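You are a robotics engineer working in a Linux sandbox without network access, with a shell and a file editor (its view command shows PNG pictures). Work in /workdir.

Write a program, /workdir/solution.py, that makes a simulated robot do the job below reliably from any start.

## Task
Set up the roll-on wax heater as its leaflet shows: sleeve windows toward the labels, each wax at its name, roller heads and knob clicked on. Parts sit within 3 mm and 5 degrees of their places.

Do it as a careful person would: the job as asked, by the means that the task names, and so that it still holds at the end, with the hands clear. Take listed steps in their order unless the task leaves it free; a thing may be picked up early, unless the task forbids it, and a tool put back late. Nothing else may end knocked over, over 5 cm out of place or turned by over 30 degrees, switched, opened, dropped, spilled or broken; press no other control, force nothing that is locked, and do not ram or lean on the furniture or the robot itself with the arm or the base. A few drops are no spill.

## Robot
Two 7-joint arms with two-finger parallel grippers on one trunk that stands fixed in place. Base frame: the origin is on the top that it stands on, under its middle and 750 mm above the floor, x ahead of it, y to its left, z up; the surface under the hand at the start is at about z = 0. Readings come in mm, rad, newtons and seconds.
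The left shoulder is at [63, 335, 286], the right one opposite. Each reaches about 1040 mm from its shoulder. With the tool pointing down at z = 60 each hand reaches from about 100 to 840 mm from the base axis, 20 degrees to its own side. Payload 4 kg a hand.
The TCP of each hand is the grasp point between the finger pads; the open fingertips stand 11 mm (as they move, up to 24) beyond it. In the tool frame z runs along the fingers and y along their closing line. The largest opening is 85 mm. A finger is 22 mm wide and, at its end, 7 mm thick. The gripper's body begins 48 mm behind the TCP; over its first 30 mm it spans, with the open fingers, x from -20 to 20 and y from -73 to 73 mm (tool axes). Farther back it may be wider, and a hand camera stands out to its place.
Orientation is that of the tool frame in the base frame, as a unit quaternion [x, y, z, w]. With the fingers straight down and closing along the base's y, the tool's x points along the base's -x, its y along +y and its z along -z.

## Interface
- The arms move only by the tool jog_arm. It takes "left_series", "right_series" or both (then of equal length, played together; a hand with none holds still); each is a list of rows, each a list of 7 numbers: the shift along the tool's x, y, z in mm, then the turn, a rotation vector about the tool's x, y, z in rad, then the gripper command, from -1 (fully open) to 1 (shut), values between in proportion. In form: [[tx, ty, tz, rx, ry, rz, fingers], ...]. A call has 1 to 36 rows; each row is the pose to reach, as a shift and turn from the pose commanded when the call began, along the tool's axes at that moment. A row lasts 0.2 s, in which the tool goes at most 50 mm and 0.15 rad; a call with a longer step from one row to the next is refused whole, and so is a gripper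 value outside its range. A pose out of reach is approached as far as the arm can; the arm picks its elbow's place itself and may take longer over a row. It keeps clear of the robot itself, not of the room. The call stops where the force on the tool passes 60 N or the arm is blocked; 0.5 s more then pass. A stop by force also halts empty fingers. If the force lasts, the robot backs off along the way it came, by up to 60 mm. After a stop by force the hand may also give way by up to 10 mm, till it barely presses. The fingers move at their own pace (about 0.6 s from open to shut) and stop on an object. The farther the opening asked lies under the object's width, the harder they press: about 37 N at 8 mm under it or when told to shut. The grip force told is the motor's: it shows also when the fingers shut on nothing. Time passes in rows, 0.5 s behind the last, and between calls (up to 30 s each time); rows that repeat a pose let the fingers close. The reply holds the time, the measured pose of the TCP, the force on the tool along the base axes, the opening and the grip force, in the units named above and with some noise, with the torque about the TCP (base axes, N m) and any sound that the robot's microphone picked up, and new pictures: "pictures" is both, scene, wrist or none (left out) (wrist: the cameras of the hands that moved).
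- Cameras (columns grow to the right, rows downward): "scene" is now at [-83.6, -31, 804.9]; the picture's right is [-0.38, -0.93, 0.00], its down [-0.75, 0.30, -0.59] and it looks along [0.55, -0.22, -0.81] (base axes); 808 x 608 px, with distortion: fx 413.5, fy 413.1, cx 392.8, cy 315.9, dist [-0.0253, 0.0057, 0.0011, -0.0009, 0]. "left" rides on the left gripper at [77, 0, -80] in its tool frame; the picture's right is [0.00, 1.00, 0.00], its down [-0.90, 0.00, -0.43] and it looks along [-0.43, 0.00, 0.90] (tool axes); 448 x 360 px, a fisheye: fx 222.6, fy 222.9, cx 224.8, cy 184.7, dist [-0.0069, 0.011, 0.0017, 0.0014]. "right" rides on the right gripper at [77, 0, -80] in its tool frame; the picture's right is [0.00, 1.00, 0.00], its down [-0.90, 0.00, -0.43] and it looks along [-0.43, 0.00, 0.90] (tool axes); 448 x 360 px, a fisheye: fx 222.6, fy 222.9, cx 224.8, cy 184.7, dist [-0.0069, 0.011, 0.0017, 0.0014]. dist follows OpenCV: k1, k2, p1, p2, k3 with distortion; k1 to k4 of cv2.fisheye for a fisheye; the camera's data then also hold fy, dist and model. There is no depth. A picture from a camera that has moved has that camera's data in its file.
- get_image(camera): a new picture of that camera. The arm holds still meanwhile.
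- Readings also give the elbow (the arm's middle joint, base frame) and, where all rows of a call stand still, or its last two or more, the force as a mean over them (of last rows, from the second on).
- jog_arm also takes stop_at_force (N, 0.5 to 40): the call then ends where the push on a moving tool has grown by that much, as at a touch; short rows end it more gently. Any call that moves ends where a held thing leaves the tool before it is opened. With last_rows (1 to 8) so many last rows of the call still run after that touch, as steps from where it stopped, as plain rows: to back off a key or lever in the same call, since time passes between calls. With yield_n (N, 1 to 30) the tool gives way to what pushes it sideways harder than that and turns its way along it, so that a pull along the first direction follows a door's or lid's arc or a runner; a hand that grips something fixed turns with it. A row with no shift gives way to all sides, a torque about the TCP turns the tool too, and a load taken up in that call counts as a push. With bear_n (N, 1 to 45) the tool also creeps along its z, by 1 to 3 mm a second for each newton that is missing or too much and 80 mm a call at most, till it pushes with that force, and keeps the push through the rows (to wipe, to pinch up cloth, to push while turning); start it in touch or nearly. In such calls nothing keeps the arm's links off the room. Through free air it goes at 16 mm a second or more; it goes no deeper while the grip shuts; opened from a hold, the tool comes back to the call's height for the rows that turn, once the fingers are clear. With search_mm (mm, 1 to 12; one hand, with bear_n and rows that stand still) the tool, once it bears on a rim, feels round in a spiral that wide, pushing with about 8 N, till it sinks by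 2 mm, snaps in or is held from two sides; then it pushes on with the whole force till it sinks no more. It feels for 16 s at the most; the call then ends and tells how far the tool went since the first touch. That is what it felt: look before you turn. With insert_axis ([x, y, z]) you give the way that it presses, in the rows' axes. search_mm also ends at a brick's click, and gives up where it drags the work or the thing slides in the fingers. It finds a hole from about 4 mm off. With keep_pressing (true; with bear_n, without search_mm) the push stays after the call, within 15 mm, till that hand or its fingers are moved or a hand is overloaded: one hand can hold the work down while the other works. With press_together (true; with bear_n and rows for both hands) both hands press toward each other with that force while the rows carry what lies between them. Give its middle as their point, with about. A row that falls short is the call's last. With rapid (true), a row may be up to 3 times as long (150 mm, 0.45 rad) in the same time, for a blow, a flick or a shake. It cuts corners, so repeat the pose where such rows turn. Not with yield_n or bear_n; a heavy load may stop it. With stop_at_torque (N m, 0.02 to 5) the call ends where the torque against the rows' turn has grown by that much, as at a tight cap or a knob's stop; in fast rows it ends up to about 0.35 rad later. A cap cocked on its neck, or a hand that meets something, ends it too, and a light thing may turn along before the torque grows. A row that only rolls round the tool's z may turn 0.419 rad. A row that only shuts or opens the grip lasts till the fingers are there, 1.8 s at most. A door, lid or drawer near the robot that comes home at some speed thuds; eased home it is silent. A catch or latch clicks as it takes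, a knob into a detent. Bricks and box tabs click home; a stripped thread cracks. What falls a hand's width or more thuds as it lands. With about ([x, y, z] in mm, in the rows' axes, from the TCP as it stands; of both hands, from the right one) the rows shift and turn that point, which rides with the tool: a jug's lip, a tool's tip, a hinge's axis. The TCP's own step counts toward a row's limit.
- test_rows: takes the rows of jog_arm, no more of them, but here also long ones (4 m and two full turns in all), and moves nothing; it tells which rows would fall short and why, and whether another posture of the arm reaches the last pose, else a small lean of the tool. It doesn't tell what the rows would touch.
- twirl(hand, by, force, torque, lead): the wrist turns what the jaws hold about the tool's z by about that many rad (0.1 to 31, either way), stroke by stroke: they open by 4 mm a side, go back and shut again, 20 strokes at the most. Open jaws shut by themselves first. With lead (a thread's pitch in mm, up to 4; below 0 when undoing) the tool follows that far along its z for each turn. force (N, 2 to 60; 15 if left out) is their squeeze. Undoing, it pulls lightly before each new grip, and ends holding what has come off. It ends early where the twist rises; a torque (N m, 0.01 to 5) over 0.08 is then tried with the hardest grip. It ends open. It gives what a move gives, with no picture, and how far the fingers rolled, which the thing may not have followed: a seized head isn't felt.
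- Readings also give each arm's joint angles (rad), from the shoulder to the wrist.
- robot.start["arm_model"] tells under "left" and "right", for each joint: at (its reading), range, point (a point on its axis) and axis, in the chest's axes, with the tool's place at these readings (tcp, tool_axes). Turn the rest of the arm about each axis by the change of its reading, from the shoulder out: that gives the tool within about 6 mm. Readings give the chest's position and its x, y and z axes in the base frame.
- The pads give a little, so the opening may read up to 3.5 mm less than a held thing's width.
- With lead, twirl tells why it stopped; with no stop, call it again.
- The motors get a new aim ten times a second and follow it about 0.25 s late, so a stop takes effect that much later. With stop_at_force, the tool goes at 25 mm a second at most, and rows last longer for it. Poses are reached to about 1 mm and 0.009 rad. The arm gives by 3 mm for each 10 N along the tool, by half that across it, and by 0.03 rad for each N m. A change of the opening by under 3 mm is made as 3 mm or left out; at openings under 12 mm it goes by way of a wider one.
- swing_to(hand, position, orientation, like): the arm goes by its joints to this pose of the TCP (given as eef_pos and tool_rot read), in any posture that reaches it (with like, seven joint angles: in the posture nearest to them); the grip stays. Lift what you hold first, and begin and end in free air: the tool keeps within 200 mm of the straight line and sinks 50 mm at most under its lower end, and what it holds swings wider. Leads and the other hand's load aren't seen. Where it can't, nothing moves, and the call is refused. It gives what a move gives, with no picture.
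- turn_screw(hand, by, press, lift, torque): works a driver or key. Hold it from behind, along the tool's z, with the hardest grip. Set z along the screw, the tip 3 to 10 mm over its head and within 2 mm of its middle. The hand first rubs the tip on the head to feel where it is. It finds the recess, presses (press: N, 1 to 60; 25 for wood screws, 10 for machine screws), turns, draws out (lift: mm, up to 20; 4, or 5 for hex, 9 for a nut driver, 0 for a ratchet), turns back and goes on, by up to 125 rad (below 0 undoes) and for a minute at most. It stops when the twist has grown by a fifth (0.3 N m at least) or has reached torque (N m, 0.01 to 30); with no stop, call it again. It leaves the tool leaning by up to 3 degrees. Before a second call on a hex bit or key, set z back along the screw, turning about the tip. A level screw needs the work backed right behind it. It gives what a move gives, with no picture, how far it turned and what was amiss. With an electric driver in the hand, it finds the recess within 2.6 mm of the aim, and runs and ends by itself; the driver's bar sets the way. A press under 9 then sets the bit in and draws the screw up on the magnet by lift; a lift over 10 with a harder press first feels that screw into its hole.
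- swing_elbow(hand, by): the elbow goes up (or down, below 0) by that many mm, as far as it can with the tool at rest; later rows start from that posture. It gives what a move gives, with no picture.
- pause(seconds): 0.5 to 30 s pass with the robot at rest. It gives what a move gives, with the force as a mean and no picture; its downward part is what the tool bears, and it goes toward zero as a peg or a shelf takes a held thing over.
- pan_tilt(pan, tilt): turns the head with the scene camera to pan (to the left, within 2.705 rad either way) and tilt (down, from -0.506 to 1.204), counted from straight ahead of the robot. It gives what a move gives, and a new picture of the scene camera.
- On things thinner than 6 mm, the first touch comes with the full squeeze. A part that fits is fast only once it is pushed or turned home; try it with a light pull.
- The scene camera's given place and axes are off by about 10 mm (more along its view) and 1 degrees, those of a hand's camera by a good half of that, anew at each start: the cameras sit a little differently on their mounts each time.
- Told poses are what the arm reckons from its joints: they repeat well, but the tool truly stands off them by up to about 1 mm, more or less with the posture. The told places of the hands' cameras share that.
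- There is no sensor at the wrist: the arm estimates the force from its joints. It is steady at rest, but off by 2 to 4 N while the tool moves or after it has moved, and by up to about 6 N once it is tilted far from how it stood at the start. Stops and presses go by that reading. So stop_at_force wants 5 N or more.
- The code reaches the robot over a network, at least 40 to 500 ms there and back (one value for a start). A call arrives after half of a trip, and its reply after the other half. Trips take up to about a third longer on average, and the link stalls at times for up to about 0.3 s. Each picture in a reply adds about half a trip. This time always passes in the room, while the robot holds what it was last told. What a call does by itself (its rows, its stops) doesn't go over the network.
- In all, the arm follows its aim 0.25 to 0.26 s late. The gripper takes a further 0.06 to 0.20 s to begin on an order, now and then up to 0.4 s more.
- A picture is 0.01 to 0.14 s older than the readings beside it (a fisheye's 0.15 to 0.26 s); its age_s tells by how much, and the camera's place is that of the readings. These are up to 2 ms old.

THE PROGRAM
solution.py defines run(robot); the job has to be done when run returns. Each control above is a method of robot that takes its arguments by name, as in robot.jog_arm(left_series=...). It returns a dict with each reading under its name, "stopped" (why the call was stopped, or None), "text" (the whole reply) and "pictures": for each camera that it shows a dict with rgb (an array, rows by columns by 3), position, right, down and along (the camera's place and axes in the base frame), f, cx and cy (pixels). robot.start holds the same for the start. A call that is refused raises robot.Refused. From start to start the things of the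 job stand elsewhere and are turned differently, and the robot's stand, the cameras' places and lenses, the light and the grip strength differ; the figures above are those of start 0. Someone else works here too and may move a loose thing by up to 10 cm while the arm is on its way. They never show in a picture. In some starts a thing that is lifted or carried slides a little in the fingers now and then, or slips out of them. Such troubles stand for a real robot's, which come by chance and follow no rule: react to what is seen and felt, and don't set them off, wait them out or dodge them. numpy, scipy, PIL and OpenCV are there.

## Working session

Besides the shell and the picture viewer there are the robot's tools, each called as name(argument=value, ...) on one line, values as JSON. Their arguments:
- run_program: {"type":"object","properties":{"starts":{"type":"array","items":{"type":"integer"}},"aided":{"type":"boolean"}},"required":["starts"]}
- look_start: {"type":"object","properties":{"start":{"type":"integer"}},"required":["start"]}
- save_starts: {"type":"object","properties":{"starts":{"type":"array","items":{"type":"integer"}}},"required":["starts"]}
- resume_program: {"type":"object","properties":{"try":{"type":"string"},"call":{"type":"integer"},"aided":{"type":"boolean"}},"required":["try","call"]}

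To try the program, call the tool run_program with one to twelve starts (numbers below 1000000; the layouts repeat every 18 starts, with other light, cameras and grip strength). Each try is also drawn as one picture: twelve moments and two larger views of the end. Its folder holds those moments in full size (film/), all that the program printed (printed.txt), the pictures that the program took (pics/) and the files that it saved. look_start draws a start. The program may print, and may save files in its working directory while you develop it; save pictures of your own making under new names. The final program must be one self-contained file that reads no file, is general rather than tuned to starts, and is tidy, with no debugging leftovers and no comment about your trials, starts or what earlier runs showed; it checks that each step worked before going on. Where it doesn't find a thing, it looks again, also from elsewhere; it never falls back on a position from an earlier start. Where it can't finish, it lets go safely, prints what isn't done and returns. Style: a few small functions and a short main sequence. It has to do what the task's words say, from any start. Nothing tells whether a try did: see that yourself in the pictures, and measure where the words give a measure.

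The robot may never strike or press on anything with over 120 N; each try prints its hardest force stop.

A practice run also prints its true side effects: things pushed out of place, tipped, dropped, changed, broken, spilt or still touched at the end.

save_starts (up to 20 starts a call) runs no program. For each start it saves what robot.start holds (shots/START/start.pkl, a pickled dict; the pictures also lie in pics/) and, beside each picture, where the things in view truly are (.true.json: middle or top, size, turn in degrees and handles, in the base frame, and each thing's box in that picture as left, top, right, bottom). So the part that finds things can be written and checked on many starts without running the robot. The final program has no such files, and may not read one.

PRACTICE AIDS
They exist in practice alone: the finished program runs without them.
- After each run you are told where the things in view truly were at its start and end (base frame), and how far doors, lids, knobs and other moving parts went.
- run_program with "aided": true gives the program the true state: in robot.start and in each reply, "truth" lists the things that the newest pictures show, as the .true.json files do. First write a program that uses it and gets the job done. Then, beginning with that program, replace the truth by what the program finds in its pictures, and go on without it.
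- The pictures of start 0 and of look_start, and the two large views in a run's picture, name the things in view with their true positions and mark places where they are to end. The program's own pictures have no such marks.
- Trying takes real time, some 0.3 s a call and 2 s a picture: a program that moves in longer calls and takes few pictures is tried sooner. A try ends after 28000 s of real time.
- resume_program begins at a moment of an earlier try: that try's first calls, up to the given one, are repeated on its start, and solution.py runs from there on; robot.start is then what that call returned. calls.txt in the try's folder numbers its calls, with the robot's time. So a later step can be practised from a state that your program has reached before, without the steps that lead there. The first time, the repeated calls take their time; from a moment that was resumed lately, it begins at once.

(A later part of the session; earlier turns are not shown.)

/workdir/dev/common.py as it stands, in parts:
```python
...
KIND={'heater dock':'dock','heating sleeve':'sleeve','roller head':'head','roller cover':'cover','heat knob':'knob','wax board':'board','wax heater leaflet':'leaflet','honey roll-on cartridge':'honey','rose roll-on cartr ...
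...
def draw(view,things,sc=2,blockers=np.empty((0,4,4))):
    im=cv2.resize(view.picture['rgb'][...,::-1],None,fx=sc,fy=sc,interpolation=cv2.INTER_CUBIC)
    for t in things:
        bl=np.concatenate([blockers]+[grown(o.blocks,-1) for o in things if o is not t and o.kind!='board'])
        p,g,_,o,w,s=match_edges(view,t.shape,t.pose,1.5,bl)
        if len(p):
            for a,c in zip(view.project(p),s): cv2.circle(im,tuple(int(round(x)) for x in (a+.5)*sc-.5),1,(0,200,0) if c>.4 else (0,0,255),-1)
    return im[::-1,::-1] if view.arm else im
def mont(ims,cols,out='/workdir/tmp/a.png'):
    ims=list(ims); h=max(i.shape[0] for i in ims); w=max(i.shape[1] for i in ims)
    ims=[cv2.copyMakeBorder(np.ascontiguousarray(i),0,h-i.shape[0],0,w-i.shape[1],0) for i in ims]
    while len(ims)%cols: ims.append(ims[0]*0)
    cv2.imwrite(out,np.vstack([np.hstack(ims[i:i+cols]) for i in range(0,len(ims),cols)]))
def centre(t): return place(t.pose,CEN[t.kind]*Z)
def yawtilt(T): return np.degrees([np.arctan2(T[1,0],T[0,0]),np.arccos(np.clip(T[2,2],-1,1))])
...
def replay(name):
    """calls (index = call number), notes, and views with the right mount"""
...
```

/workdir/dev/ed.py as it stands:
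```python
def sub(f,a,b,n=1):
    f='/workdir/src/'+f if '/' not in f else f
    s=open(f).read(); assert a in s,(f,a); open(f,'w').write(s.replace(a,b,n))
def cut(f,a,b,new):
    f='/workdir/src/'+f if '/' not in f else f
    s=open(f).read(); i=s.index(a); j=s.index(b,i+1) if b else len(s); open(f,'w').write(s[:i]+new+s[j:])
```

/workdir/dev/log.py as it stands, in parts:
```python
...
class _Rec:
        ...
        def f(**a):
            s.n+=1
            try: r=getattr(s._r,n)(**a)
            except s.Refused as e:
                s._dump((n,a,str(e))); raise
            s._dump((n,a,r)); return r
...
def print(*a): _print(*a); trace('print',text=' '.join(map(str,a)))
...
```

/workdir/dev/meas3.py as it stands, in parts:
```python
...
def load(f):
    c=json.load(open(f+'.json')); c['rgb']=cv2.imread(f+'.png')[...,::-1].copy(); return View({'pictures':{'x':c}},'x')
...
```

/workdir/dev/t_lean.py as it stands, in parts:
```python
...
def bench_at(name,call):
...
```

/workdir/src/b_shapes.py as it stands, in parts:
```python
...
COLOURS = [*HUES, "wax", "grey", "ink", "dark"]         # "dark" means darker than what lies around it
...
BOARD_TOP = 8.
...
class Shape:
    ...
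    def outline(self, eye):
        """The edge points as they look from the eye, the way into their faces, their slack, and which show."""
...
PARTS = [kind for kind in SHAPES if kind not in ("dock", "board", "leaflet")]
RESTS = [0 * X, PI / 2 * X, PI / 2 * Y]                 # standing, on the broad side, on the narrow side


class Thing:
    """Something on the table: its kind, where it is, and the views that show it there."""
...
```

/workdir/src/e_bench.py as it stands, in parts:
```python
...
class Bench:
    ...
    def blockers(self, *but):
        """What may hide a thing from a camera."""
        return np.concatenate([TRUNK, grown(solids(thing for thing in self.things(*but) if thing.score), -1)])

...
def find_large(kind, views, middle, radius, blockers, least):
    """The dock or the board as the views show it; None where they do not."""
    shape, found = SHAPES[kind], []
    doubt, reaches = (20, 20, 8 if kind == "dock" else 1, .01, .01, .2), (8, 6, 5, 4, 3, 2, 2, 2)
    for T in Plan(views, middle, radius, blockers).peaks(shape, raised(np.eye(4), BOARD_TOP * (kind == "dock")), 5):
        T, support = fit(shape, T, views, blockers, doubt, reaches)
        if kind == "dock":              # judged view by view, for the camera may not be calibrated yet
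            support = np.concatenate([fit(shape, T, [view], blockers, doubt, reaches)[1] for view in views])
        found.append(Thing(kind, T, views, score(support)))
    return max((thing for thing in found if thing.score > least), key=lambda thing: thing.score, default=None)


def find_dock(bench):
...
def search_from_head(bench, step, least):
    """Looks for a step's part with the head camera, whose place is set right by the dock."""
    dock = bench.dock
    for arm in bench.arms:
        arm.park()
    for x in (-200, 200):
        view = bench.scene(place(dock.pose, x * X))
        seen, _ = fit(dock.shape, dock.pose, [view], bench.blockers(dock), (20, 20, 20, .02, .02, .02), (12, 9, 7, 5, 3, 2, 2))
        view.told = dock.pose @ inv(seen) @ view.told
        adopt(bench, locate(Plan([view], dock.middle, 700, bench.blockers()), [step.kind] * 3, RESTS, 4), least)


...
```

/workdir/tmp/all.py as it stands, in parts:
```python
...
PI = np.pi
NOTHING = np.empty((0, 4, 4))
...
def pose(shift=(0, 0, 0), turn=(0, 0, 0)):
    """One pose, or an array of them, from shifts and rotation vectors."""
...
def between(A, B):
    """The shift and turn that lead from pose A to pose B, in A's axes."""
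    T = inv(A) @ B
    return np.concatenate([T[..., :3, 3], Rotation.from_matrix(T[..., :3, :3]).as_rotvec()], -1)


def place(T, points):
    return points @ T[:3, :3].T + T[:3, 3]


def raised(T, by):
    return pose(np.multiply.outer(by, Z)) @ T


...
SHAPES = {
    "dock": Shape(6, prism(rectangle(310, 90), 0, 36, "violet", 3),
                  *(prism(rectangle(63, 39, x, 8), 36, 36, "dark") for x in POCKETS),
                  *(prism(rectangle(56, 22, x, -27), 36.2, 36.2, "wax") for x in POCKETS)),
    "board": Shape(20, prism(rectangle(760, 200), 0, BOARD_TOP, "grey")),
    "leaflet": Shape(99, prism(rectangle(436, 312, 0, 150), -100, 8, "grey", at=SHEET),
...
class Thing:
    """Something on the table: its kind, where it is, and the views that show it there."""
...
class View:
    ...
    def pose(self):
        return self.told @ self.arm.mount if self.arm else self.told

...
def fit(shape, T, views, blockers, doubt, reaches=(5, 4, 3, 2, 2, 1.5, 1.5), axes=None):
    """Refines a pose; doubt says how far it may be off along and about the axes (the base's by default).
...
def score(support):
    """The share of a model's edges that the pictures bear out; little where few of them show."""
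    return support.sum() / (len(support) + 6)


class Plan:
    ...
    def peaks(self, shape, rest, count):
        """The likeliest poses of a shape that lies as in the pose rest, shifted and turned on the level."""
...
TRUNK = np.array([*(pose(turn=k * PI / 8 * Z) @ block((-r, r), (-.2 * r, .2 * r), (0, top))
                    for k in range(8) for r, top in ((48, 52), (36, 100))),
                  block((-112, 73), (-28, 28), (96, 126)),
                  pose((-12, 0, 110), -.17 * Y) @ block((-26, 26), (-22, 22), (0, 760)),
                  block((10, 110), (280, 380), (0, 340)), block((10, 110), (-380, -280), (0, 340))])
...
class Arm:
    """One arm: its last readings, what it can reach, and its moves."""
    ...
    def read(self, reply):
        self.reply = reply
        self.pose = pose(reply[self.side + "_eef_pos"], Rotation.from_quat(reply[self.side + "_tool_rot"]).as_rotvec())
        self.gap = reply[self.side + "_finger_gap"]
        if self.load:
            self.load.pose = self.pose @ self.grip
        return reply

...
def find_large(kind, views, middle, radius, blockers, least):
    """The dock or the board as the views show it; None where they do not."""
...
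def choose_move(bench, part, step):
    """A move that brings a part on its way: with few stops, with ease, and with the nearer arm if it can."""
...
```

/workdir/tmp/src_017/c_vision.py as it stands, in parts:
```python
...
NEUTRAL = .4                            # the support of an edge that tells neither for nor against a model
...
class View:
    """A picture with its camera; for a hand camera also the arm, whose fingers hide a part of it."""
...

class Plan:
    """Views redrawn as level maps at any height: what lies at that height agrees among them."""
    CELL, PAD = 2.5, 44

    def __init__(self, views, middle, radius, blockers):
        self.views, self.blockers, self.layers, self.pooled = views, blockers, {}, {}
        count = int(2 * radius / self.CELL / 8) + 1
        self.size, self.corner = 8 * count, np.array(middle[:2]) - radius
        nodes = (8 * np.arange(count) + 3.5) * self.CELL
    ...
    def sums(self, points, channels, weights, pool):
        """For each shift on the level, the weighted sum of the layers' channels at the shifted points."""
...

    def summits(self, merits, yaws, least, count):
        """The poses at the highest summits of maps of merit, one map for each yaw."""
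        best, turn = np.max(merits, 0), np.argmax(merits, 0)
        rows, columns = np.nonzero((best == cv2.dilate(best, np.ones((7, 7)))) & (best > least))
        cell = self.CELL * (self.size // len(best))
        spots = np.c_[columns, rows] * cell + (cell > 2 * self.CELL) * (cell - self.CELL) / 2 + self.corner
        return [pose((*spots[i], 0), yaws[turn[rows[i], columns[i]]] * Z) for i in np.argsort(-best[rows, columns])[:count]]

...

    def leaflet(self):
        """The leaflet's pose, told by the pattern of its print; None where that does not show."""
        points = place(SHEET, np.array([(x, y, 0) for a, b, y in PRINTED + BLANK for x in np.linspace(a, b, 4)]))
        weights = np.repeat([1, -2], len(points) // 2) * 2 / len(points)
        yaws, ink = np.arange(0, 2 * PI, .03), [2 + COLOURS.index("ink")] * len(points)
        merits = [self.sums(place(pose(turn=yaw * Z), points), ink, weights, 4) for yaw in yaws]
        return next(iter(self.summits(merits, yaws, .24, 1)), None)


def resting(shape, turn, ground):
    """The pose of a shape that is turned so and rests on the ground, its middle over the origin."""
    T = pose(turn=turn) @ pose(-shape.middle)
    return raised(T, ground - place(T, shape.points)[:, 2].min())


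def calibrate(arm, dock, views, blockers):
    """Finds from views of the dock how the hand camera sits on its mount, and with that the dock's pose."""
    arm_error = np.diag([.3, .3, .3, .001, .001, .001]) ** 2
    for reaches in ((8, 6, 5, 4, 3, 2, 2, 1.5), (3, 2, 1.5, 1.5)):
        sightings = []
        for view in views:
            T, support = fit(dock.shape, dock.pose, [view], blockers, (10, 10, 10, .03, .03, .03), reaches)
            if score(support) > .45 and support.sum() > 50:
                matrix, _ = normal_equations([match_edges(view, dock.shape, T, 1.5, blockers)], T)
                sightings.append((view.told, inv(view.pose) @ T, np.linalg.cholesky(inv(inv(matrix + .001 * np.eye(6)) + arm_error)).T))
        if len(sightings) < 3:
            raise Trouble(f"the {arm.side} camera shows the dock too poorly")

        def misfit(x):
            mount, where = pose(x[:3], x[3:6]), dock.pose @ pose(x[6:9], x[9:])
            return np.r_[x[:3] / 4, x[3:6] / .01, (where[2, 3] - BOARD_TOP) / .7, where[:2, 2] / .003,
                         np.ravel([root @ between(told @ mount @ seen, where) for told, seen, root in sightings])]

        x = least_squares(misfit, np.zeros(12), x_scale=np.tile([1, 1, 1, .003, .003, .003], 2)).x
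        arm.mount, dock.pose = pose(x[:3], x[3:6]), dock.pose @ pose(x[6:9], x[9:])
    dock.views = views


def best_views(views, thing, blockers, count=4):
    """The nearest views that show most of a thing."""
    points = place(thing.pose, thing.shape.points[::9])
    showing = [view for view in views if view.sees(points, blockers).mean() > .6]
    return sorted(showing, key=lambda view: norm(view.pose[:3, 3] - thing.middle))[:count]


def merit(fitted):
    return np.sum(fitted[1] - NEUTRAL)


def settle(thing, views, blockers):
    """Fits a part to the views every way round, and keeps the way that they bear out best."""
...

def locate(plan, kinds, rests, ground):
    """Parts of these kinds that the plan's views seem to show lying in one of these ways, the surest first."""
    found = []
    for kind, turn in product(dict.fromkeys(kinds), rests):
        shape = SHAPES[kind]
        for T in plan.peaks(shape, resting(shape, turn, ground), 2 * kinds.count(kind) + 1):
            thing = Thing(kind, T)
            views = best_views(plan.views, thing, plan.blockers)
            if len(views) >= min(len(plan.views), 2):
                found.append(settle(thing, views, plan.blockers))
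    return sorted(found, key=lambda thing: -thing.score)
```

View /workdir/tmp/a.png

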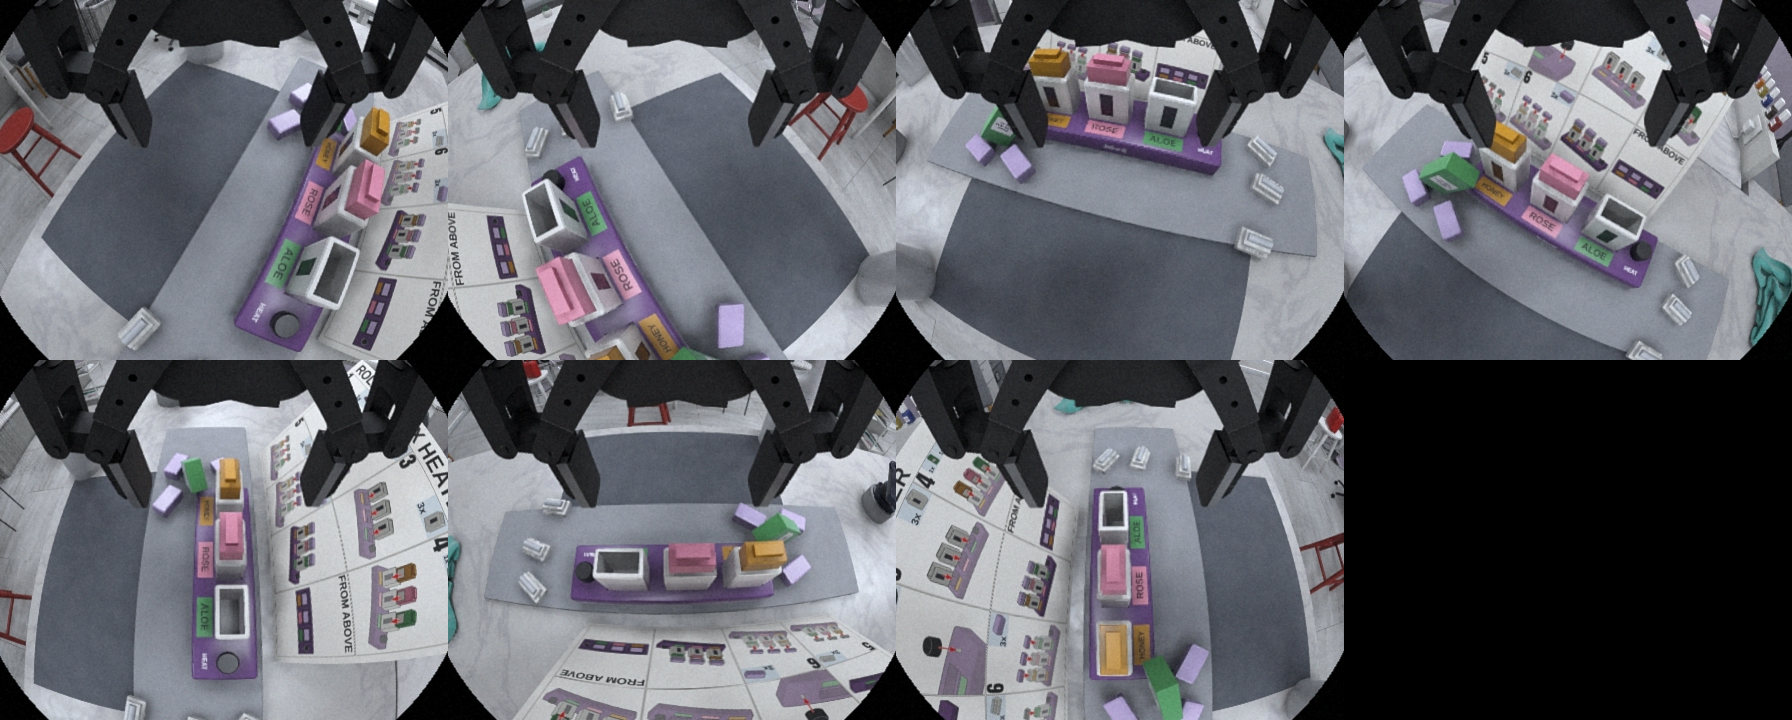

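```bash
cd /workdir && cat > dev/t_lag.py <<'E'
exec(open('/workdir/dev/common.py').read())
def light(f):
    with open(f,'rb') as h:
        while True:
            try: yield pickle.load(h)
            except Exception: return
for r in sorted(x[14:] for a in sys.argv[1:] for x in glob.glob('/workdir/runs/'+a)):
    if 'slipped' not in open('/workdir/runs/%s/printed.txt'%r).read(): continue
    prev=last=None; wait=None; n=-1
    for nme,a,rep in light('/workdir/runs/%s/log.pkl'%r):
        if nme!='note':
            n+=1
            if isinstance(rep,dict) and 'left_eef_pos' in rep: prev,last=last,(nme,a,rep)
            if wait and isinstance(rep,dict) and rep.get('truth'):
                path,stop,kind,txt,before=wait
                new=[t for t in rep['truth'] if KIND.get(t['name'])==kind and min([norm(np.array(t['centre'])-c) for c in before]+[99])>.5]
                if new or n>w0+25:
                    c=np.array(new[0]['centre']) if new else path[0]; k=norm(path-stop,axis=1).argmin(); j=norm((path-c)[:,:2],axis=1).argmin()
                    print(r,kind,'rows',len(path)-1,'stop row',k,'land row',j,'off path %.0f'%norm((path[j]-c)[:2]),'from stop %.0f'%norm((stop-c)[:2]),'tilt',new[0]['tilt'] if new else '-',txt); wait=None
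        elif a=='move': mv=rep
        elif a=='print' and 'slipped' in rep['text']:
            side=mv['side']; rows=np.array(last[1][side+'_series']); P=pose(prev[2][side+'_eef_pos'],Rotation.from_quat(prev[2][side+'_tool_rot']).as_rotvec())
            kind=rep['text'].split('the ')[1].split()[0]
            wait=(np.r_[[P[:3,3]],place(P,rows[:,:3])],np.array(last[2][side+'_eef_pos']),kind,str(last[2]['stopped'])[:40]+' '+str(last[2].get('heard'))[:20],[np.array(c) for (k,c) in seen if k==kind]); w0=n
        if nme=='start': seen=set()
        if nme!='note' and isinstance(rep,dict) and rep.get('truth') and not wait: seen|={(KIND.get(t['name']),tuple(t['centre'])) for t in rep['truth']}
E
python3 dev/t_lag.py '01[4-8]*'
```

```text
014_start0 aloe rows 3 stop row 1 land row 0 off path 17 from stop 17 tilt 90 stopped in row 3 (right hand): the held  None
014_start0 aloe rows 30 stop row 5 land row 27 off path 11 from stop 182 tilt 31 stopped in row 6 (right hand): the held  thud
014_start5 aloe rows 30 stop row 5 land row 1 off path 2 from stop 1 tilt 0 stopped in row 7 (right hand): the held  thud
014_start5 head rows 16 stop row 9 land row 0 off path 0 from stop 101 tilt - stopped in row 10 (right hand): the held thud
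015_start15 sleeve rows 30 stop row 4 land row 0 off path 6 from stop 5 tilt 0 stopped in row 4 (right hand): the held  None
015_start15 cover rows 30 stop row 6 land row 0 off path 6 from stop 16 tilt 0 stopped in row 7 (right hand): the held  thud
015_start15 cover rows 30 stop row 29 land row 29 off path 4 from stop 5 tilt 0 stopped in row 30 (right hand): the held None
015_start15 cover rows 1 stop row 0 land row 0 off path 1 from stop 1 tilt 0 stopped in row 1 (right hand): the held  None
015_start4 sleeve rows 28 stop row 13 land row 11 off path 2 from stop 28 tilt 0 stopped in row 13 (right hand): the held thud
016_start12 honey rows 3 stop row 1 land row 1 off path 6 from stop 6 tilt 0 stopped in row 3 (right hand): the held  None
016_start17 sleeve rows 23 stop row 13 land row 12 off path 22 from stop 28 tilt 5 stopped in row 13 (right hand): the held thud
017_start37 sleeve rows 30 stop row 3 land row 2 off path 1 from stop 1 tilt 0 stopped in row 3 (right hand): the held  None
017_start37 cover rows 30 stop row 8 land row 11 off path 19 from stop 35 tilt 180 stopped in row 9 (right hand): the held  thud
017_start40 sleeve rows 29 stop row 4 land row 0 off path 65 from stop 69 tilt 90 stopped in row 6 (right hand): the held  thud
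017_start40 sleeve rows 3 stop row 1 land row 0 off path 14 from stop 14 tilt 15 stopped in row 3 (right hand): the held  None
017_start42 sleeve rows 27 stop row 4 land row 4 off path 6 from stop 5 tilt 0 stopped in row 4 (right hand): the held  None
017_start42 sleeve rows 3 stop row 1 land row 0 off path 4 from stop 4 tilt 0 stopped in row 3 (right hand): the held  None
017_start42 head rows 11 stop row 5 land row 0 off path 0 from stop 56 tilt - stopped in row 6 (right hand): the held  None
017_start43 sleeve rows 30 stop row 4 land row 0 off path 1 from stop 2 tilt 0 stopped in row 4 (right hand): the held  None
017_start43 sleeve rows 3 stop row 1 land row 0 off path 4 from stop 4 tilt 1 stopped in row 3 (right hand): the held  None
017_start43 rose rows 3 stop row 1 land row 1 off path 1 from stop 1 tilt 0 stopped in row 3 (right hand): the held  None
017_start43 aloe rows 23 stop row 3 land row 1 off path 9 from stop 9 tilt 90 stopped in row 4 (right hand): the held  None
017_start47 cover rows 22 stop row 10 land row 8 off path 2 from stop 50 tilt 0 stopped in row 10 (right hand): the held thud
017_start50 sleeve rows 3 stop row 1 land row 0 off path 1 from stop 1 tilt 1 stopped in row 3 (left hand): the held t None
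018_start54 aloe rows 30 stop row 28 land row 18 off path 68 from stop 231 tilt 132 stopped in row 28 (right hand): the held thud
018_start60 honey rows 30 stop row 12 land row 11 off path 9 from stop 34 tilt 0 stopped in row 13 (right hand): the held thud
018_start60 cover rows 30 stop row 14 land row 12 off path 13 from stop 45 tilt 0 stopped in row 15 (right hand): the held thud
018_start61 sleeve rows 27 stop row 6 land row 0 off path 2 from stop 27 tilt 0 stopped in row 7 (right hand): the held  thud
```

```bash
cd /workdir && python3 dev/notes.py 018_start57 0 140 print | cut -c1-150; python3 - <<'E'
exec(open('/workdir/dev/common.py').read())
calls,N,V,arms=replay('018_start57')
p=[d['call'] for t,d in N if t=='print'][:2]; print(p,[c for c in V if c<140])
cs=[c for c in V if c<=p[0]]
mont([cv2.resize(draw(V[c],[],1),(448,360)) for c in cs[:4]+cs[-4:]],4)
E
```

```text
13 print text=first look: the right camera shows the dock too poorly
24 print text=first look: the right camera shows the dock too poorly
[13, 24] [5, 8, 11, 13, 16, 19, 22, 24, 27, 30, 33, 35, 38, 40, 43, 45, 47, 49, 51, 53, 55, 57, 60, 63, 65, 70, 74, 76, 78, 80, 83, 85, 91, 94, 100, 109, 113, 115, 119, 121, 127, 130, 134, 137]
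```

View /workdir/tmp/a.png

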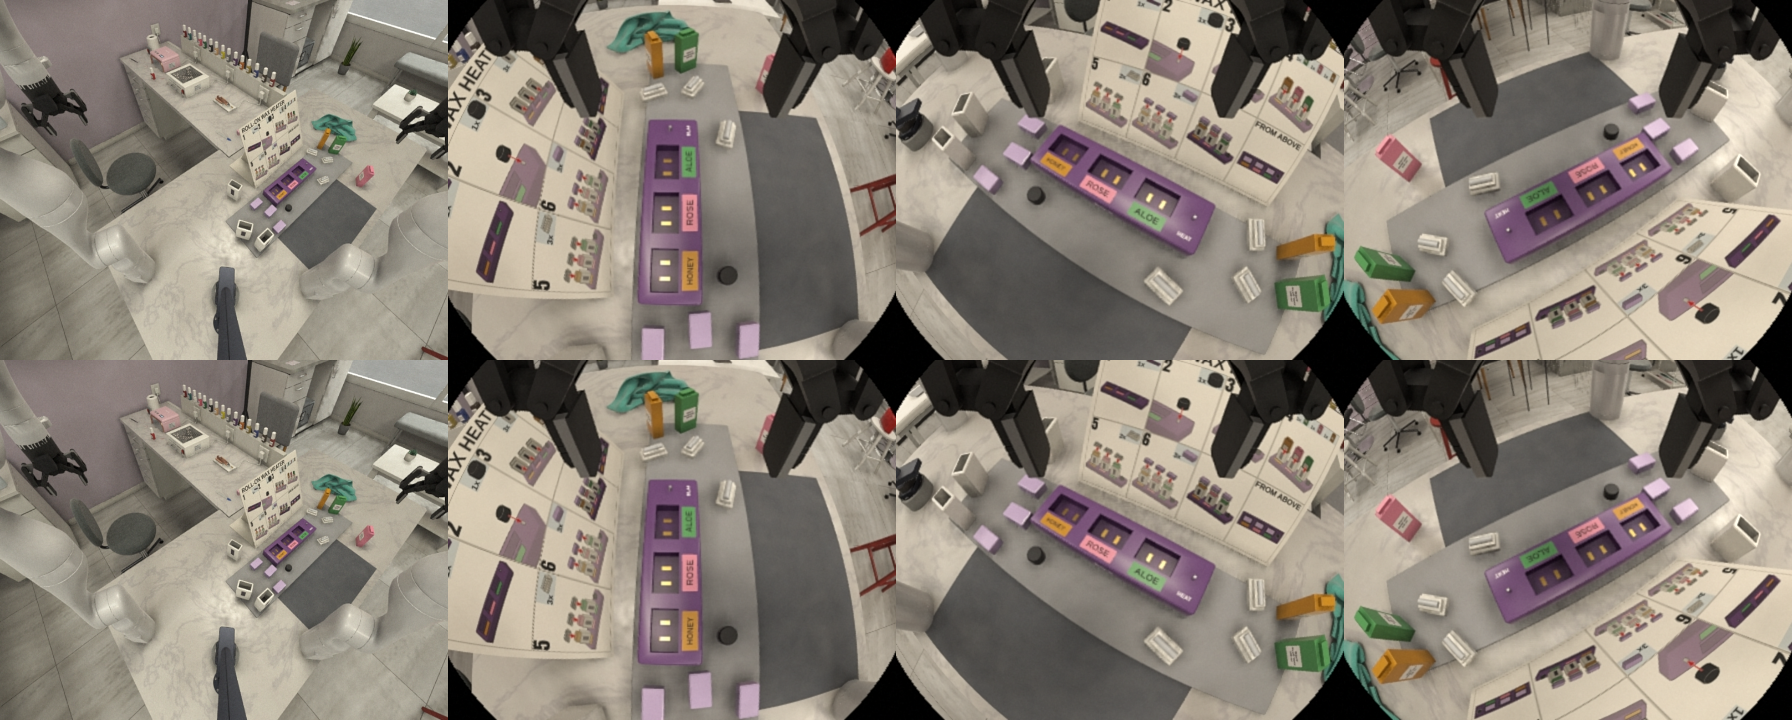

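```bash
cd /workdir && python3 - <<'E'
exec(open('/workdir/dev/common.py').read())
calls,N,V,arms=replay('018_start57'); a=arms['right']; print('mount',between(np.eye(4),a.mount)*(1,1,1,57,57,57)); ims=[]
for s,cs in ((5,(8,11,13)),(16,(19,22,24)),(27,(30,33,35))):
    a.mount=np.eye(4)
    ahead=450*X; d=find_large('dock',[V[s]],ahead,700,NOTHING,.55); print('head',d.score,d.pose[:3,3],yawtilt(d.pose))
    views=[V[c] for c in cs]; d=find_large('dock',views,d.middle,200,TRUNK,.6); print('hand',d.score,d.pose[:3,3],yawtilt(d.pose))
    for v in views:
        T,sup=fit(d.shape,d.pose,[v],TRUNK,(10,10,10,.03,.03,.03),(8, 6, 5, 4, 3, 2, 2, 1.5)); print('   %.2f'%score(sup),len(sup),between(d.pose,T)*(1,1,1,57,57,57))
        if s==5: ims.append(draw(v,[Thing('dock',T)],1.3))
mont(ims,3)
E
```

```text
mount [ 5.47 -5.02 12.26 -0.13  0.62  0.22]
head 0.7735738091338435 [ 511.62 -312.9     5.62] [-46.33   0.31]
hand 0.633683883221622 [ 507.3  -291.26   17.24] [-45.92   0.35]
   0.31 300 [ 0.91  1.55  3.63 -0.47  0.55 -0.33]
   0.75 363 [11.78 -1.43  3.   -0.18 -0.29 -0.13]
   0.80 303 [-5.06  1.37  4.24 -0.09  0.61 -0.08]
head 0.7732381889111476 [ 511.58 -312.89    5.67] [-46.32   0.29]
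hand 0.630753925825781 [ 506.33 -289.92   17.74] [-45.88   0.36]
   0.32 300 [ 2.38  1.58  3.35 -0.28  0.95 -0.23]
   0.74 363 [13.48 -1.34  2.73 -0.16 -0.3  -0.15]
   0.79 303 [-3.31  1.27  3.9  -0.04  0.61 -0.11]
head 0.7773052430185226 [ 511.37 -312.75    5.91] [-46.31   0.3 ]Traceback (most recent call last):
  File "<stdin>", line 6, in <module>
AttributeError: 'NoneType' object has no attribute 'score'
```

View /workdir/tmp/a.png

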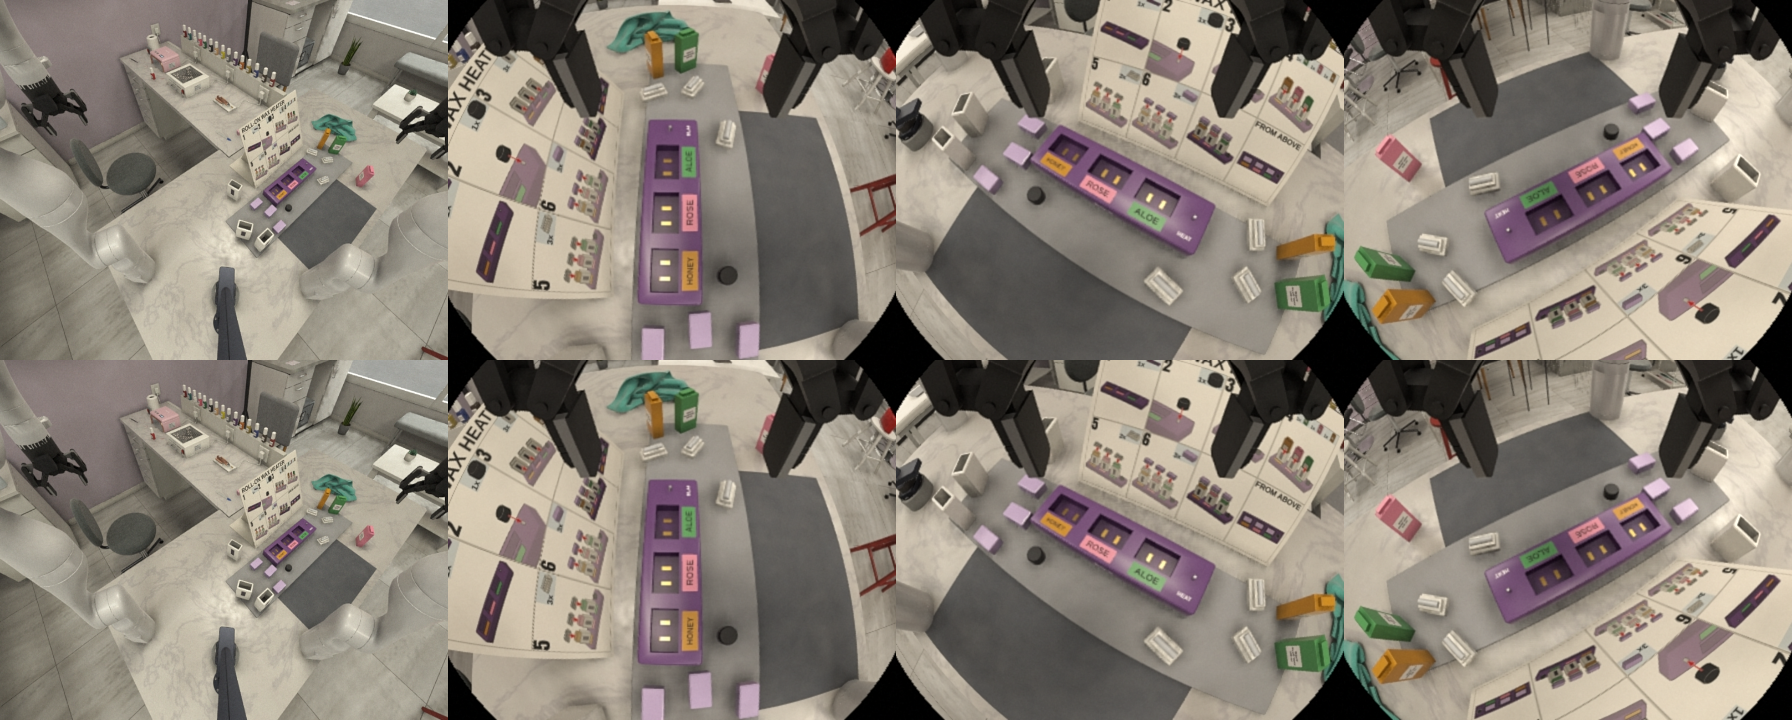

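```bash
cd /workdir && python3 - <<'E'
exec(open('dev/ed.py').read())
sub('c_vision.py','''class Plan:''','''def fit_roughly(shape, T, view, blockers):
    """Fits a large thing to one view whose camera may be well off its told place, from several starts if need be."""
    fits = []
    for shift in product((0, -14, 14), (0, -14, 14), [0]):
        fits.append(fit(shape, T @ pose(shift), [view], blockers, (12, 12, 12, .03, .03, .03), (8, 6, 5, 4, 3, 2, 2, 1.5)))
        if score(fits[-1][1]) > .65:
            break
    return max(fits, key=merit)


class Plan:''')
sub('c_vision.py','''def merit(fitted):
    return np.sum(fitted[1] - NEUTRAL)


''','')
sub('c_vision.py','''def fit_roughly(''','''def merit(fitted):
    return np.sum(fitted[1] - NEUTRAL)


def fit_roughly(''')
sub('c_vision.py','''    for reaches in ((8, 6, 5, 4, 3, 2, 2, 1.5), (3, 2, 1.5, 1.5)):
        sightings = []
        for view in views:
            T, support = fit(dock.shape, dock.pose, [view], blockers, (10, 10, 10, .03, .03, .03), reaches)
''','''    for rough in (True, False):
        sightings = []
        for view in views:
            T, support = (fit_roughly(dock.shape, dock.pose, view, blockers) if rough else
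                          fit(dock.shape, dock.pose, [view], blockers, (10, 10, 10, .03, .03, .03), (3, 2, 1.5, 1.5)))
''')
sub('e_bench.py',"[fit(shape, T, [view], blockers, doubt, reaches)[1] for view in views]","[fit_roughly(shape, T, view, blockers)[1] for view in views]")
sub('e_bench.py',"fit(dock.shape, dock.pose, [view], bench.blockers(dock), (20, 20, 20, .02, .02, .02), (12, 9, 7, 5, 3, 2, 2))","fit_roughly(dock.shape, dock.pose, view, bench.blockers(dock))")
E
cat > dev/t_first.py <<'E'
exec(open('/workdir/dev/common.py').read())
def head(f,n):
    out=[]
    with open(f,'rb') as h:
        while len(out)<n:
            nm,a,r=pickle.load(h)
            if nm=='note': continue
            if isinstance(r,dict):
                for p in r['pictures'].values(): p['rgb']=cv2.imdecode(p['rgb'],1)
            out.append((nm,a,r))
    return out
rng=np.random.default_rng(int(sys.argv[1]))
for name in sorted(x[14:] for a in sys.argv[2:] for x in glob.glob('/workdir/runs/'+a)):
    calls=head('/workdir/runs/%s/log.pkl'%name,16)
    class R: start=calls[0][2]
    arms={s:Arm(R,s) for s in ('left','right')}; H=[]; S=[]
    for n,a,r in calls:
        if isinstance(r,dict):
            for s,A in arms.items():
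                if s+'_eef_pos' in r: A.read(r)
            if n=='get_image': H.append(View(r['pictures'][a['camera']],arms[a['camera']]))
            if n=='pan_tilt': S.append(View(r['pictures']['scene']))
    H=H[:3]; A=H[0].arm; true=[t for t in R.start['truth'] if t['name']=='heater dock'][0]; txt=name; t0=time.time()
    d0=find_large('dock',S[:1],450*X,700,NOTHING,.55); txt+=' head %.2f'%d0.score; told=[v.told for v in H]
    for k in range(3):
        E=pose(rng.normal(0,5,3)*(k>0),rng.normal(0,.008,3)*(k>0)); A.mount=np.eye(4)
        for v,T in zip(H,told): v.told=T@E
        d=find_large('dock',H,d0.middle,200,TRUNK,.6)
        try:
            calibrate(A,d,H,TRUNK); txt+=' | %.2f err %.1f m%.0f'%(d.score,norm(centre(d)-true['centre']),norm(A.mount[:3,3]))
        except Exception as e: txt+=' | FAIL %s'%(d and d.score)
    print(txt,'%.0fs'%(time.time()-t0),flush=True)
E
(OMP_NUM_THREADS=1 python3 dev/t_first.py 0 '018*' > tmp/f1 2>&1 & OMP_NUM_THREADS=1 python3 dev/t_first.py 1 '017*' '016_start16' > tmp/f2 2>&1; wait); cat tmp/f1 tmp/f2
```

```text
018_start54 head 0.79 | 0.80 err 0.9 m9 | 0.80 err 0.7 m5 | 0.76 err 0.9 m14 14s
018_start55 head 0.76 | 0.72 err 1.4 m4 | 0.72 err 1.4 m3 | 0.72 err 1.4 m6 12s
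018_start56 head 0.82 | 0.79 err 0.8 m7 | 0.79 err 0.8 m5 | 0.79 err 0.8 m7 12s
018_start57 head 0.78 | 0.80 err 0.8 m14 | 0.80 err 0.8 m7 | 0.80 err 0.9 m14 13s
018_start58 head 0.76 | 0.76 err 0.5 m3 | 0.76 err 0.4 m10 | 0.76 err 0.6 m7 14s
018_start59 head 0.81 | 0.73 err 1.0 m4 | 0.73 err 1.0 m9 | 0.73 err 1.1 m8 14s
018_start60 head 0.81 | 0.76 err 0.7 m5 | 0.74 err 0.9 m7 | 0.77 err 0.6 m3 14s
018_start61 head 0.84 | 0.80 err 1.0 m6 | 0.80 err 0.9 m2 | 0.80 err 1.0 m11 15s
018_start62 head 0.80 | 0.77 err 1.0 m10 | 0.77 err 1.0 m6 | 0.77 err 0.9 m4 14s
018_start64 head 0.83 | 0.84 err 0.7 m4 | 0.84 err 0.7 m9 | 0.85 err 0.6 m10 16s
018_start65 head 0.75 | 0.70 err 0.9 m6 | 0.70 err 0.9 m4 | 0.70 err 0.9 m9 15s
018_start68 head 0.81 | 0.77 err 0.7 m9 | 0.79 err 0.7 m9 | 0.80 err 0.5 m15 12s
016_start16 head 0.80 | 0.80 err 1.0 m6 | 0.80 err 1.0 m9 | 0.78 err 1.0 m5 13s
017_start36 head 0.78 | 0.82 err 1.2 m6 | 0.82 err 1.3 m15 | FAIL 0.618351803479871 14s
017_start37 head 0.84 | 0.78 err 1.1 m9 | 0.78 err 1.1 m8 | FAIL None 13s
017_start38 head 0.81 | 0.72 err 1.1 m11 | 0.71 err 1.0 m7 | 0.71 err 1.0 m4 14s
017_start39 head 0.80 | 0.72 err 0.7 m5 | 0.72 err 0.8 m8 | 0.72 err 0.6 m6 14s
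017_start40 head 0.80 | 0.81 err 1.6 m7 | 0.81 err 1.6 m12 | 0.81 err 1.5 m4 14s
017_start42 head 0.81 | 0.76 err 0.8 m5 | 0.75 err 0.8 m3 | FAIL None 14s
017_start43 head 0.84 | 0.83 err 0.4 m5 | 0.83 err 0.4 m7 | 0.83 err 0.4 m11 13s
017_start44 head 0.82 | 0.80 err 0.9 m16 | 0.81 err 1.2 m21 | 0.81 err 0.8 m26 15s
017_start45 head 0.77 | 0.81 err 1.6 m5 | 0.81 err 1.6 m6 | 0.81 err 1.6 m11 14s
017_start47 head 0.74 | 0.83 err 1.1 m6 | 0.83 err 1.2 m12 | FAIL 0.6872005302869904 14s
017_start49 head 0.82 | 0.80 err 0.8 m6 | 0.80 err 0.6 m4 | 0.80 err 0.9 m6 14s
017_start50 head 0.76 | 0.75 err 0.9 m11 | 0.75 err 0.9 m9 | 0.75 err 0.9 m14 14s
```

```bash
cd /workdir && python3 - <<'E'
exec(open('dev/ed.py').read())
sub('c_vision.py',"for shift in product((0, -14, 14), (0, -14, 14), [0]):","for shift in sorted(product(range(-28, 29, 14), range(-28, 29, 14), [0]), key=norm):")
sub('e_bench.py','''        T, support = fit(shape, T, views, blockers, doubt, reaches)
        if kind == "dock":              # judged view by view, for the camera may not be calibrated yet
            support = np.concatenate([fit_roughly(shape, T, view, blockers)[1] for view in views])
        found.append(Thing(kind, T, views, score(support)))
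''','''        T, support = fit(shape, T, views, blockers, doubt, reaches)
        if kind == "dock":              # judged view by view, for the camera may not be calibrated yet
            support = np.concatenate([fit_roughly(shape, T, view, blockers)[1] for view in views])
        found.append(Thing(kind, T, views, score(support)))
        if found[-1].score > .68:
            break
''')
E
sed -i 's/txt+=. | FAIL %s.%(d and d.score)/txt+=" | FAIL %s %s"%(d and d.score,between(np.eye(4),E)*(1,1,1,57,57,57))/' dev/t_first.py
(OMP_NUM_THREADS=1 python3 dev/t_first.py 5 '018*' > tmp/f1 2>&1 & OMP_NUM_THREADS=1 python3 dev/t_first.py 1 '017*' '016_start16' > tmp/f2 2>&1; wait); cat tmp/f1 tmp/f2
```

```text
018_start54 head 0.79 | 0.80 err 0.9 m9 | FAIL None [-2.76 -3.92  3.74  0.75  0.12 -0.56] | 0.75 err 1.1 m6 14s
018_start55 head 0.76 | 0.72 err 1.4 m4 | 0.72 err 1.3 m5 | 0.72 err 1.4 m7 3s
018_start56 head 0.82 | 0.79 err 0.8 m7 | 0.79 err 0.8 m15 | 0.79 err 0.9 m5 4s
018_start57 head 0.78 | 0.80 err 0.8 m14 | 0.80 err 0.7 m17 | 0.80 err 0.8 m11 2s
018_start58 head 0.76 | 0.76 err 0.5 m3 | 0.76 err 0.4 m9 | 0.76 err 0.4 m10 3s
018_start59 head 0.81 | 0.73 err 1.0 m4 | 0.73 err 0.9 m6 | 0.72 err 0.9 m5 3s
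018_start60 head 0.81 | 0.76 err 0.7 m5 | 0.75 err 0.7 m10 | 0.77 err 0.8 m9 3s
018_start61 head 0.84 | 0.80 err 1.0 m6 | 0.80 err 1.0 m7 | 0.80 err 0.9 m10 3s
018_start62 head 0.80 | 0.77 err 1.0 m10 | 0.77 err 1.1 m11 | 0.77 err 0.9 m8 2s
018_start64 head 0.83 | 0.84 err 0.7 m4 | 0.84 err 0.7 m9 | 0.84 err 0.7 m12 3s
018_start65 head 0.75 | 0.70 err 0.9 m6 | 0.70 err 0.9 m7 | 0.71 err 0.9 m4 5s
018_start68 head 0.81 | 0.77 err 0.7 m9 | 0.80 err 0.9 m10 | 0.78 err 0.8 m18 3s
016_start16 head 0.80 | 0.80 err 1.0 m6 | 0.80 err 1.0 m9 | 0.78 err 1.0 m5 2s
017_start36 head 0.78 | 0.82 err 1.2 m6 | 0.82 err 1.3 m15 | 0.77 err 1.3 m9 4s
017_start37 head 0.84 | 0.78 err 1.1 m9 | 0.78 err 1.1 m8 | 0.79 err 1.1 m13 3s
017_start38 head 0.81 | 0.72 err 1.1 m11 | 0.71 err 1.0 m7 | 0.71 err 1.0 m4 2s
017_start39 head 0.80 | 0.72 err 0.7 m5 | 0.72 err 0.8 m8 | 0.72 err 0.6 m6 2s
017_start40 head 0.80 | 0.81 err 1.6 m7 | 0.81 err 1.6 m12 | 0.81 err 1.5 m4 2s
017_start42 head 0.81 | 0.76 err 0.8 m5 | 0.75 err 0.8 m3 | 0.77 err 0.6 m15 4s
017_start43 head 0.84 | 0.83 err 0.4 m5 | 0.83 err 0.4 m7 | 0.83 err 0.4 m11 2s
017_start44 head 0.82 | 0.80 err 0.9 m16 | 0.81 err 1.2 m21 | 0.81 err 0.8 m26 3s
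017_start45 head 0.77 | 0.81 err 1.6 m5 | 0.81 err 1.6 m6 | 0.81 err 1.6 m11 3s
017_start47 head 0.74 | 0.83 err 1.1 m6 | 0.83 err 1.2 m12 | 0.83 err 1.2 m12 3s
017_start49 head 0.82 | 0.80 err 0.8 m6 | 0.80 err 0.6 m4 | 0.80 err 0.9 m6 2s
017_start50 head 0.76 | 0.75 err 0.9 m11 | 0.75 err 0.9 m9 | 0.75 err 0.9 m14 3s
```

```bash
cd /workdir && python3 - <<'E'
import sys; sys.argv=['x','5']
exec(open('/workdir/dev/t_first.py').read())
calls=head('/workdir/runs/018_start54/log.pkl',16)
class R: start=calls[0][2]
arms={s:Arm(R,s) for s in ('left','right')}; H=[]; S=[]
for n,a,r in calls:
    if isinstance(r,dict):
        for s,A in arms.items():
            if s+'_eef_pos' in r: A.read(r)
        if n=='get_image': H.append(View(r['pictures'][a['camera']],arms[a['camera']]))
        if n=='pan_tilt': S.append(View(r['pictures']['scene']))
H=H[:3]; d0=find_large('dock',S[:1],450*X,700,NOTHING,.55); print(d0.pose[:3,3])
E=pose((-2.76,-3.92,3.74),np.array([.75,.12,-.56])/57)
for v in H: v.told=v.told@E
sh=SHAPES['dock']
for T in Plan(H,d0.middle,200,TRUNK).peaks(sh,raised(np.eye(4),8),5):
    T2,s=fit(sh,T,H,TRUNK,(20,20,8,.01,.01,.2),(8,6,5,4,3,2,2,2))
    print(T[:3,3],yawtilt(T),T2[:3,3],yawtilt(T2),'%.2f'%score(s),['%.2f'%score(fit_roughly(sh,T2,v,TRUNK)[1]) for v in H])
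E
```

```text
[ 510.46 -302.55   16.13]
[ 473.93 -258.73    8.  ] [133.07   0.  ] [ 476.31 -262.72    3.36] [135.3    0.57] 0.28 ['0.37', '0.39', '0.35']
[ 573.93 -198.73    8.  ] [-36.19   0.  ] [ 574.1  -201.24   10.15] [-35.65   0.06] 0.18 ['0.23', '0.24', '0.22']
[ 593.93 -248.73    8.  ] [-45.06   0.  ] [ 590.8  -247.96    6.15] [-46.3    0.11] 0.20 ['0.29', '0.29', '0.28']
[ 413.93 -198.73    8.  ] [133.07   0.  ] [ 413.9  -201.2     2.91] [134.78   0.2 ] 0.24 ['0.30', '0.35', '0.30']
[ 443.93 -368.73    8.  ] [137.51   0.  ] [ 438.58 -369.34   13.74] [136.54   0.01] 0.18 ['0.27', '0.32', '0.18']
```

```bash
cd /workdir && python3 - <<'E'
exec(open('dev/ed.py').read())
cut('c_vision.py',"    def summits(self","    def leaflet(self)",'''    def summits(self, merits, poses, least, count):
        """The poses shifted to the highest summits of their maps of merit."""
        best, which = -1, 0
        for i, merits_of_one in enumerate(merits):
            best, which = np.maximum(best, merits_of_one), np.where(merits_of_one > best, i, which)
        rows, columns = np.nonzero((best == cv2.dilate(best, np.ones((7, 7)))) & (best > least))
        cell = self.CELL * (self.size // len(best))
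        spots = np.c_[columns, rows] * cell + (cell > 2 * self.CELL) * (cell - self.CELL) / 2 + self.corner
        return [pose((*spots[i], 0)) @ poses[which[rows[i], columns[i]]] for i in np.argsort(-best[rows, columns])[:count]]

    def merits(self, shape, T, pool, steepest):
        """How well the edges and colours suit a shape at the pose T, for each shift on the level."""
        points, inward, _, shows = shape.outline(place(inv(T), 1e4 * Z))
        along = shape.along @ T[:3, :3].T
        keep = np.flatnonzero(shows & (abs(along[:, 2]) < steepest))
        keep = keep[::len(keep) // 70 + 1]
        on_edge, within = (place(T, p[keep]) for p in (points, points + 4 * inward))
        doubled, ones = 2 * np.arctan2(along[keep, 1], along[keep, 0]), np.ones(len(keep), int)
        edges = self.sums(on_edge, 0 * ones, -np.cos(doubled), pool) + self.sums(on_edge, ones, -np.sin(doubled), pool)
        return edges * self.sums(within, 2 + shape.colour[keep], ones, pool) / len(keep) ** 2

    def peaks(self, shape, rests, count, pool=1):
        """The likeliest poses of a shape that lies as in one of the rests, shifted and turned by up to half a turn."""
        yaws = np.arange(0, PI, pool * min(6 / shape.size.max(), .14))
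        poses = (pose(turn=yaws[:, None] * Z)[:, None] @ np.array(rests)).reshape(-1, 4, 4)
        return self.summits((self.merits(shape, T, pool, .85) for T in poses), poses, .04, count)

''')
sub('c_vision.py',"""        yaws, ink = np.arange(0, 2 * PI, .03), [2 + COLOURS.index("ink")] * len(points)
        merits = [self.sums(place(pose(turn=yaw * Z), points), ink, weights, 4) for yaw in yaws]
        return next(iter(self.summits(merits, yaws, .24, 1)), None)""","""        poses, ink = pose(turn=np.arange(0, 2 * PI, .03)[:, None] * Z), [2 + COLOURS.index("ink")] * len(points)
        return next(iter(self.summits((self.sums(place(T, points), ink, weights, 4) for T in poses), poses, .24, 1)), None)""")
sub('c_vision.py',"def merits(self, shape, T, pool, steepest):","def merits(self, shape, T, pool):")
sub('c_vision.py',"< steepest))","< .85))")
sub('c_vision.py',"pool, .85) for T","pool) for T")
cut('c_vision.py',"def locate(",None,'''def locate(plan, kinds, rests, ground):
    """Parts of these kinds that the plan's views seem to show lying in one of these ways, the surest first."""
    found = []
    for kind, turns in product(dict.fromkeys(kinds), rests):
        shape = SHAPES[kind]
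        alike = [resting(shape, turn, ground) for turn in np.reshape(turns, (-1, 3))]
        for T in plan.peaks(shape, alike, 2 * kinds.count(kind) + 1, min(len(alike), 2)):
            thing = Thing(kind, T)
            views = best_views(plan.views, thing, plan.blockers)
            if len(views) >= min(len(plan.views), 2):
                found.append(settle(thing, views, plan.blockers))
    return sorted(found, key=lambda thing: -thing.score)
''')
sub('b_shapes.py',"""# standing, on the broad side, on the narrow side
""","""# standing, on the broad side, on the narrow side
LEANS = [(Rotation.from_rotvec(lean * X) * Rotation.from_rotvec(np.arange(6)[:, None] * PI / 6 * Z)).as_rotvec()
         for lean in np.arange(-1.25, 1.6, .25) if lean]    # propped on something: for each slope, six rolls
""")
sub('e_bench.py',"""    for T in Plan(views, middle, radius, blockers).peaks(shape, raised(np.eye(4), BOARD_TOP * (kind == "dock")), 5):
""","""    plan, rests = Plan(views, middle, radius, blockers), pose(BOARD_TOP * (kind == "dock") * Z, [0 * Z, PI * Z])
    for T in [T for rest in rests for T in plan.peaks(shape, [rest], 4, pool=4)]:
""")
E
./build.sh
cat > dev/t_lean2.py <<'E'
exec(open('/workdir/dev/t_lean.py').read().split("def shows_through")[0])
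b,steps,V=bench_at('018_start54',302)
for cs,mid,rad in (((311,313,315,318),b.dock.middle,260),([c for c in V if 322<c<=342],b.dock.middle,620)):
    views=[V[c] for c in cs]; t0=time.time()
    plan=Plan(views,mid,rad,b.blockers()); f=locate(plan,['aloe'],LEANS,4)
    for t in f[:6]: print('%.2f'%t.score,centre(t).round(),yawtilt(t.pose).round())
    print(len(f),'%.0fs'%(time.time()-t0))
part=f[0]; b.loose.append(part); m=choose_move(b,part,steps[6]); print(m and (m.cost,m.arm.side,m.seats,m.width,m.opening,yawtilt(part.pose@m.grip)))
E
python3 dev/t_lean2.py
```

```text
built
0.47 [ 373. -216.   56.] [156. 136.]
0.38 [ 539. -367.   42.] [118. 111.]
0.37 [ 478. -301.   44.] [137. 122.]
0.37 [ 460. -284.   38.] [138. 111.]
0.34 [ 497. -206.   54.] [142. 113.]
0.32 [ 539. -248.   50.] [138. 117.]
14 5s
0.53 [ 338. -194.   46.] [153. 131.]
0.41 [ 460. -332.   54.] [177.  65.]
0.34 [ 510. -382.   53.] [165.  55.]
0.34 [ 348. -182.   52.] [139. 121.]
0.32 [ 335. -188.   36.] [155. 102.]
0.32 [ 516. -378.   61.] [115.  39.]
30 16s
(np.float64(9.789848407103342), 'right', False, np.float64(26.0), np.float64(46.0), array([-25.6 , 168.94]))
```

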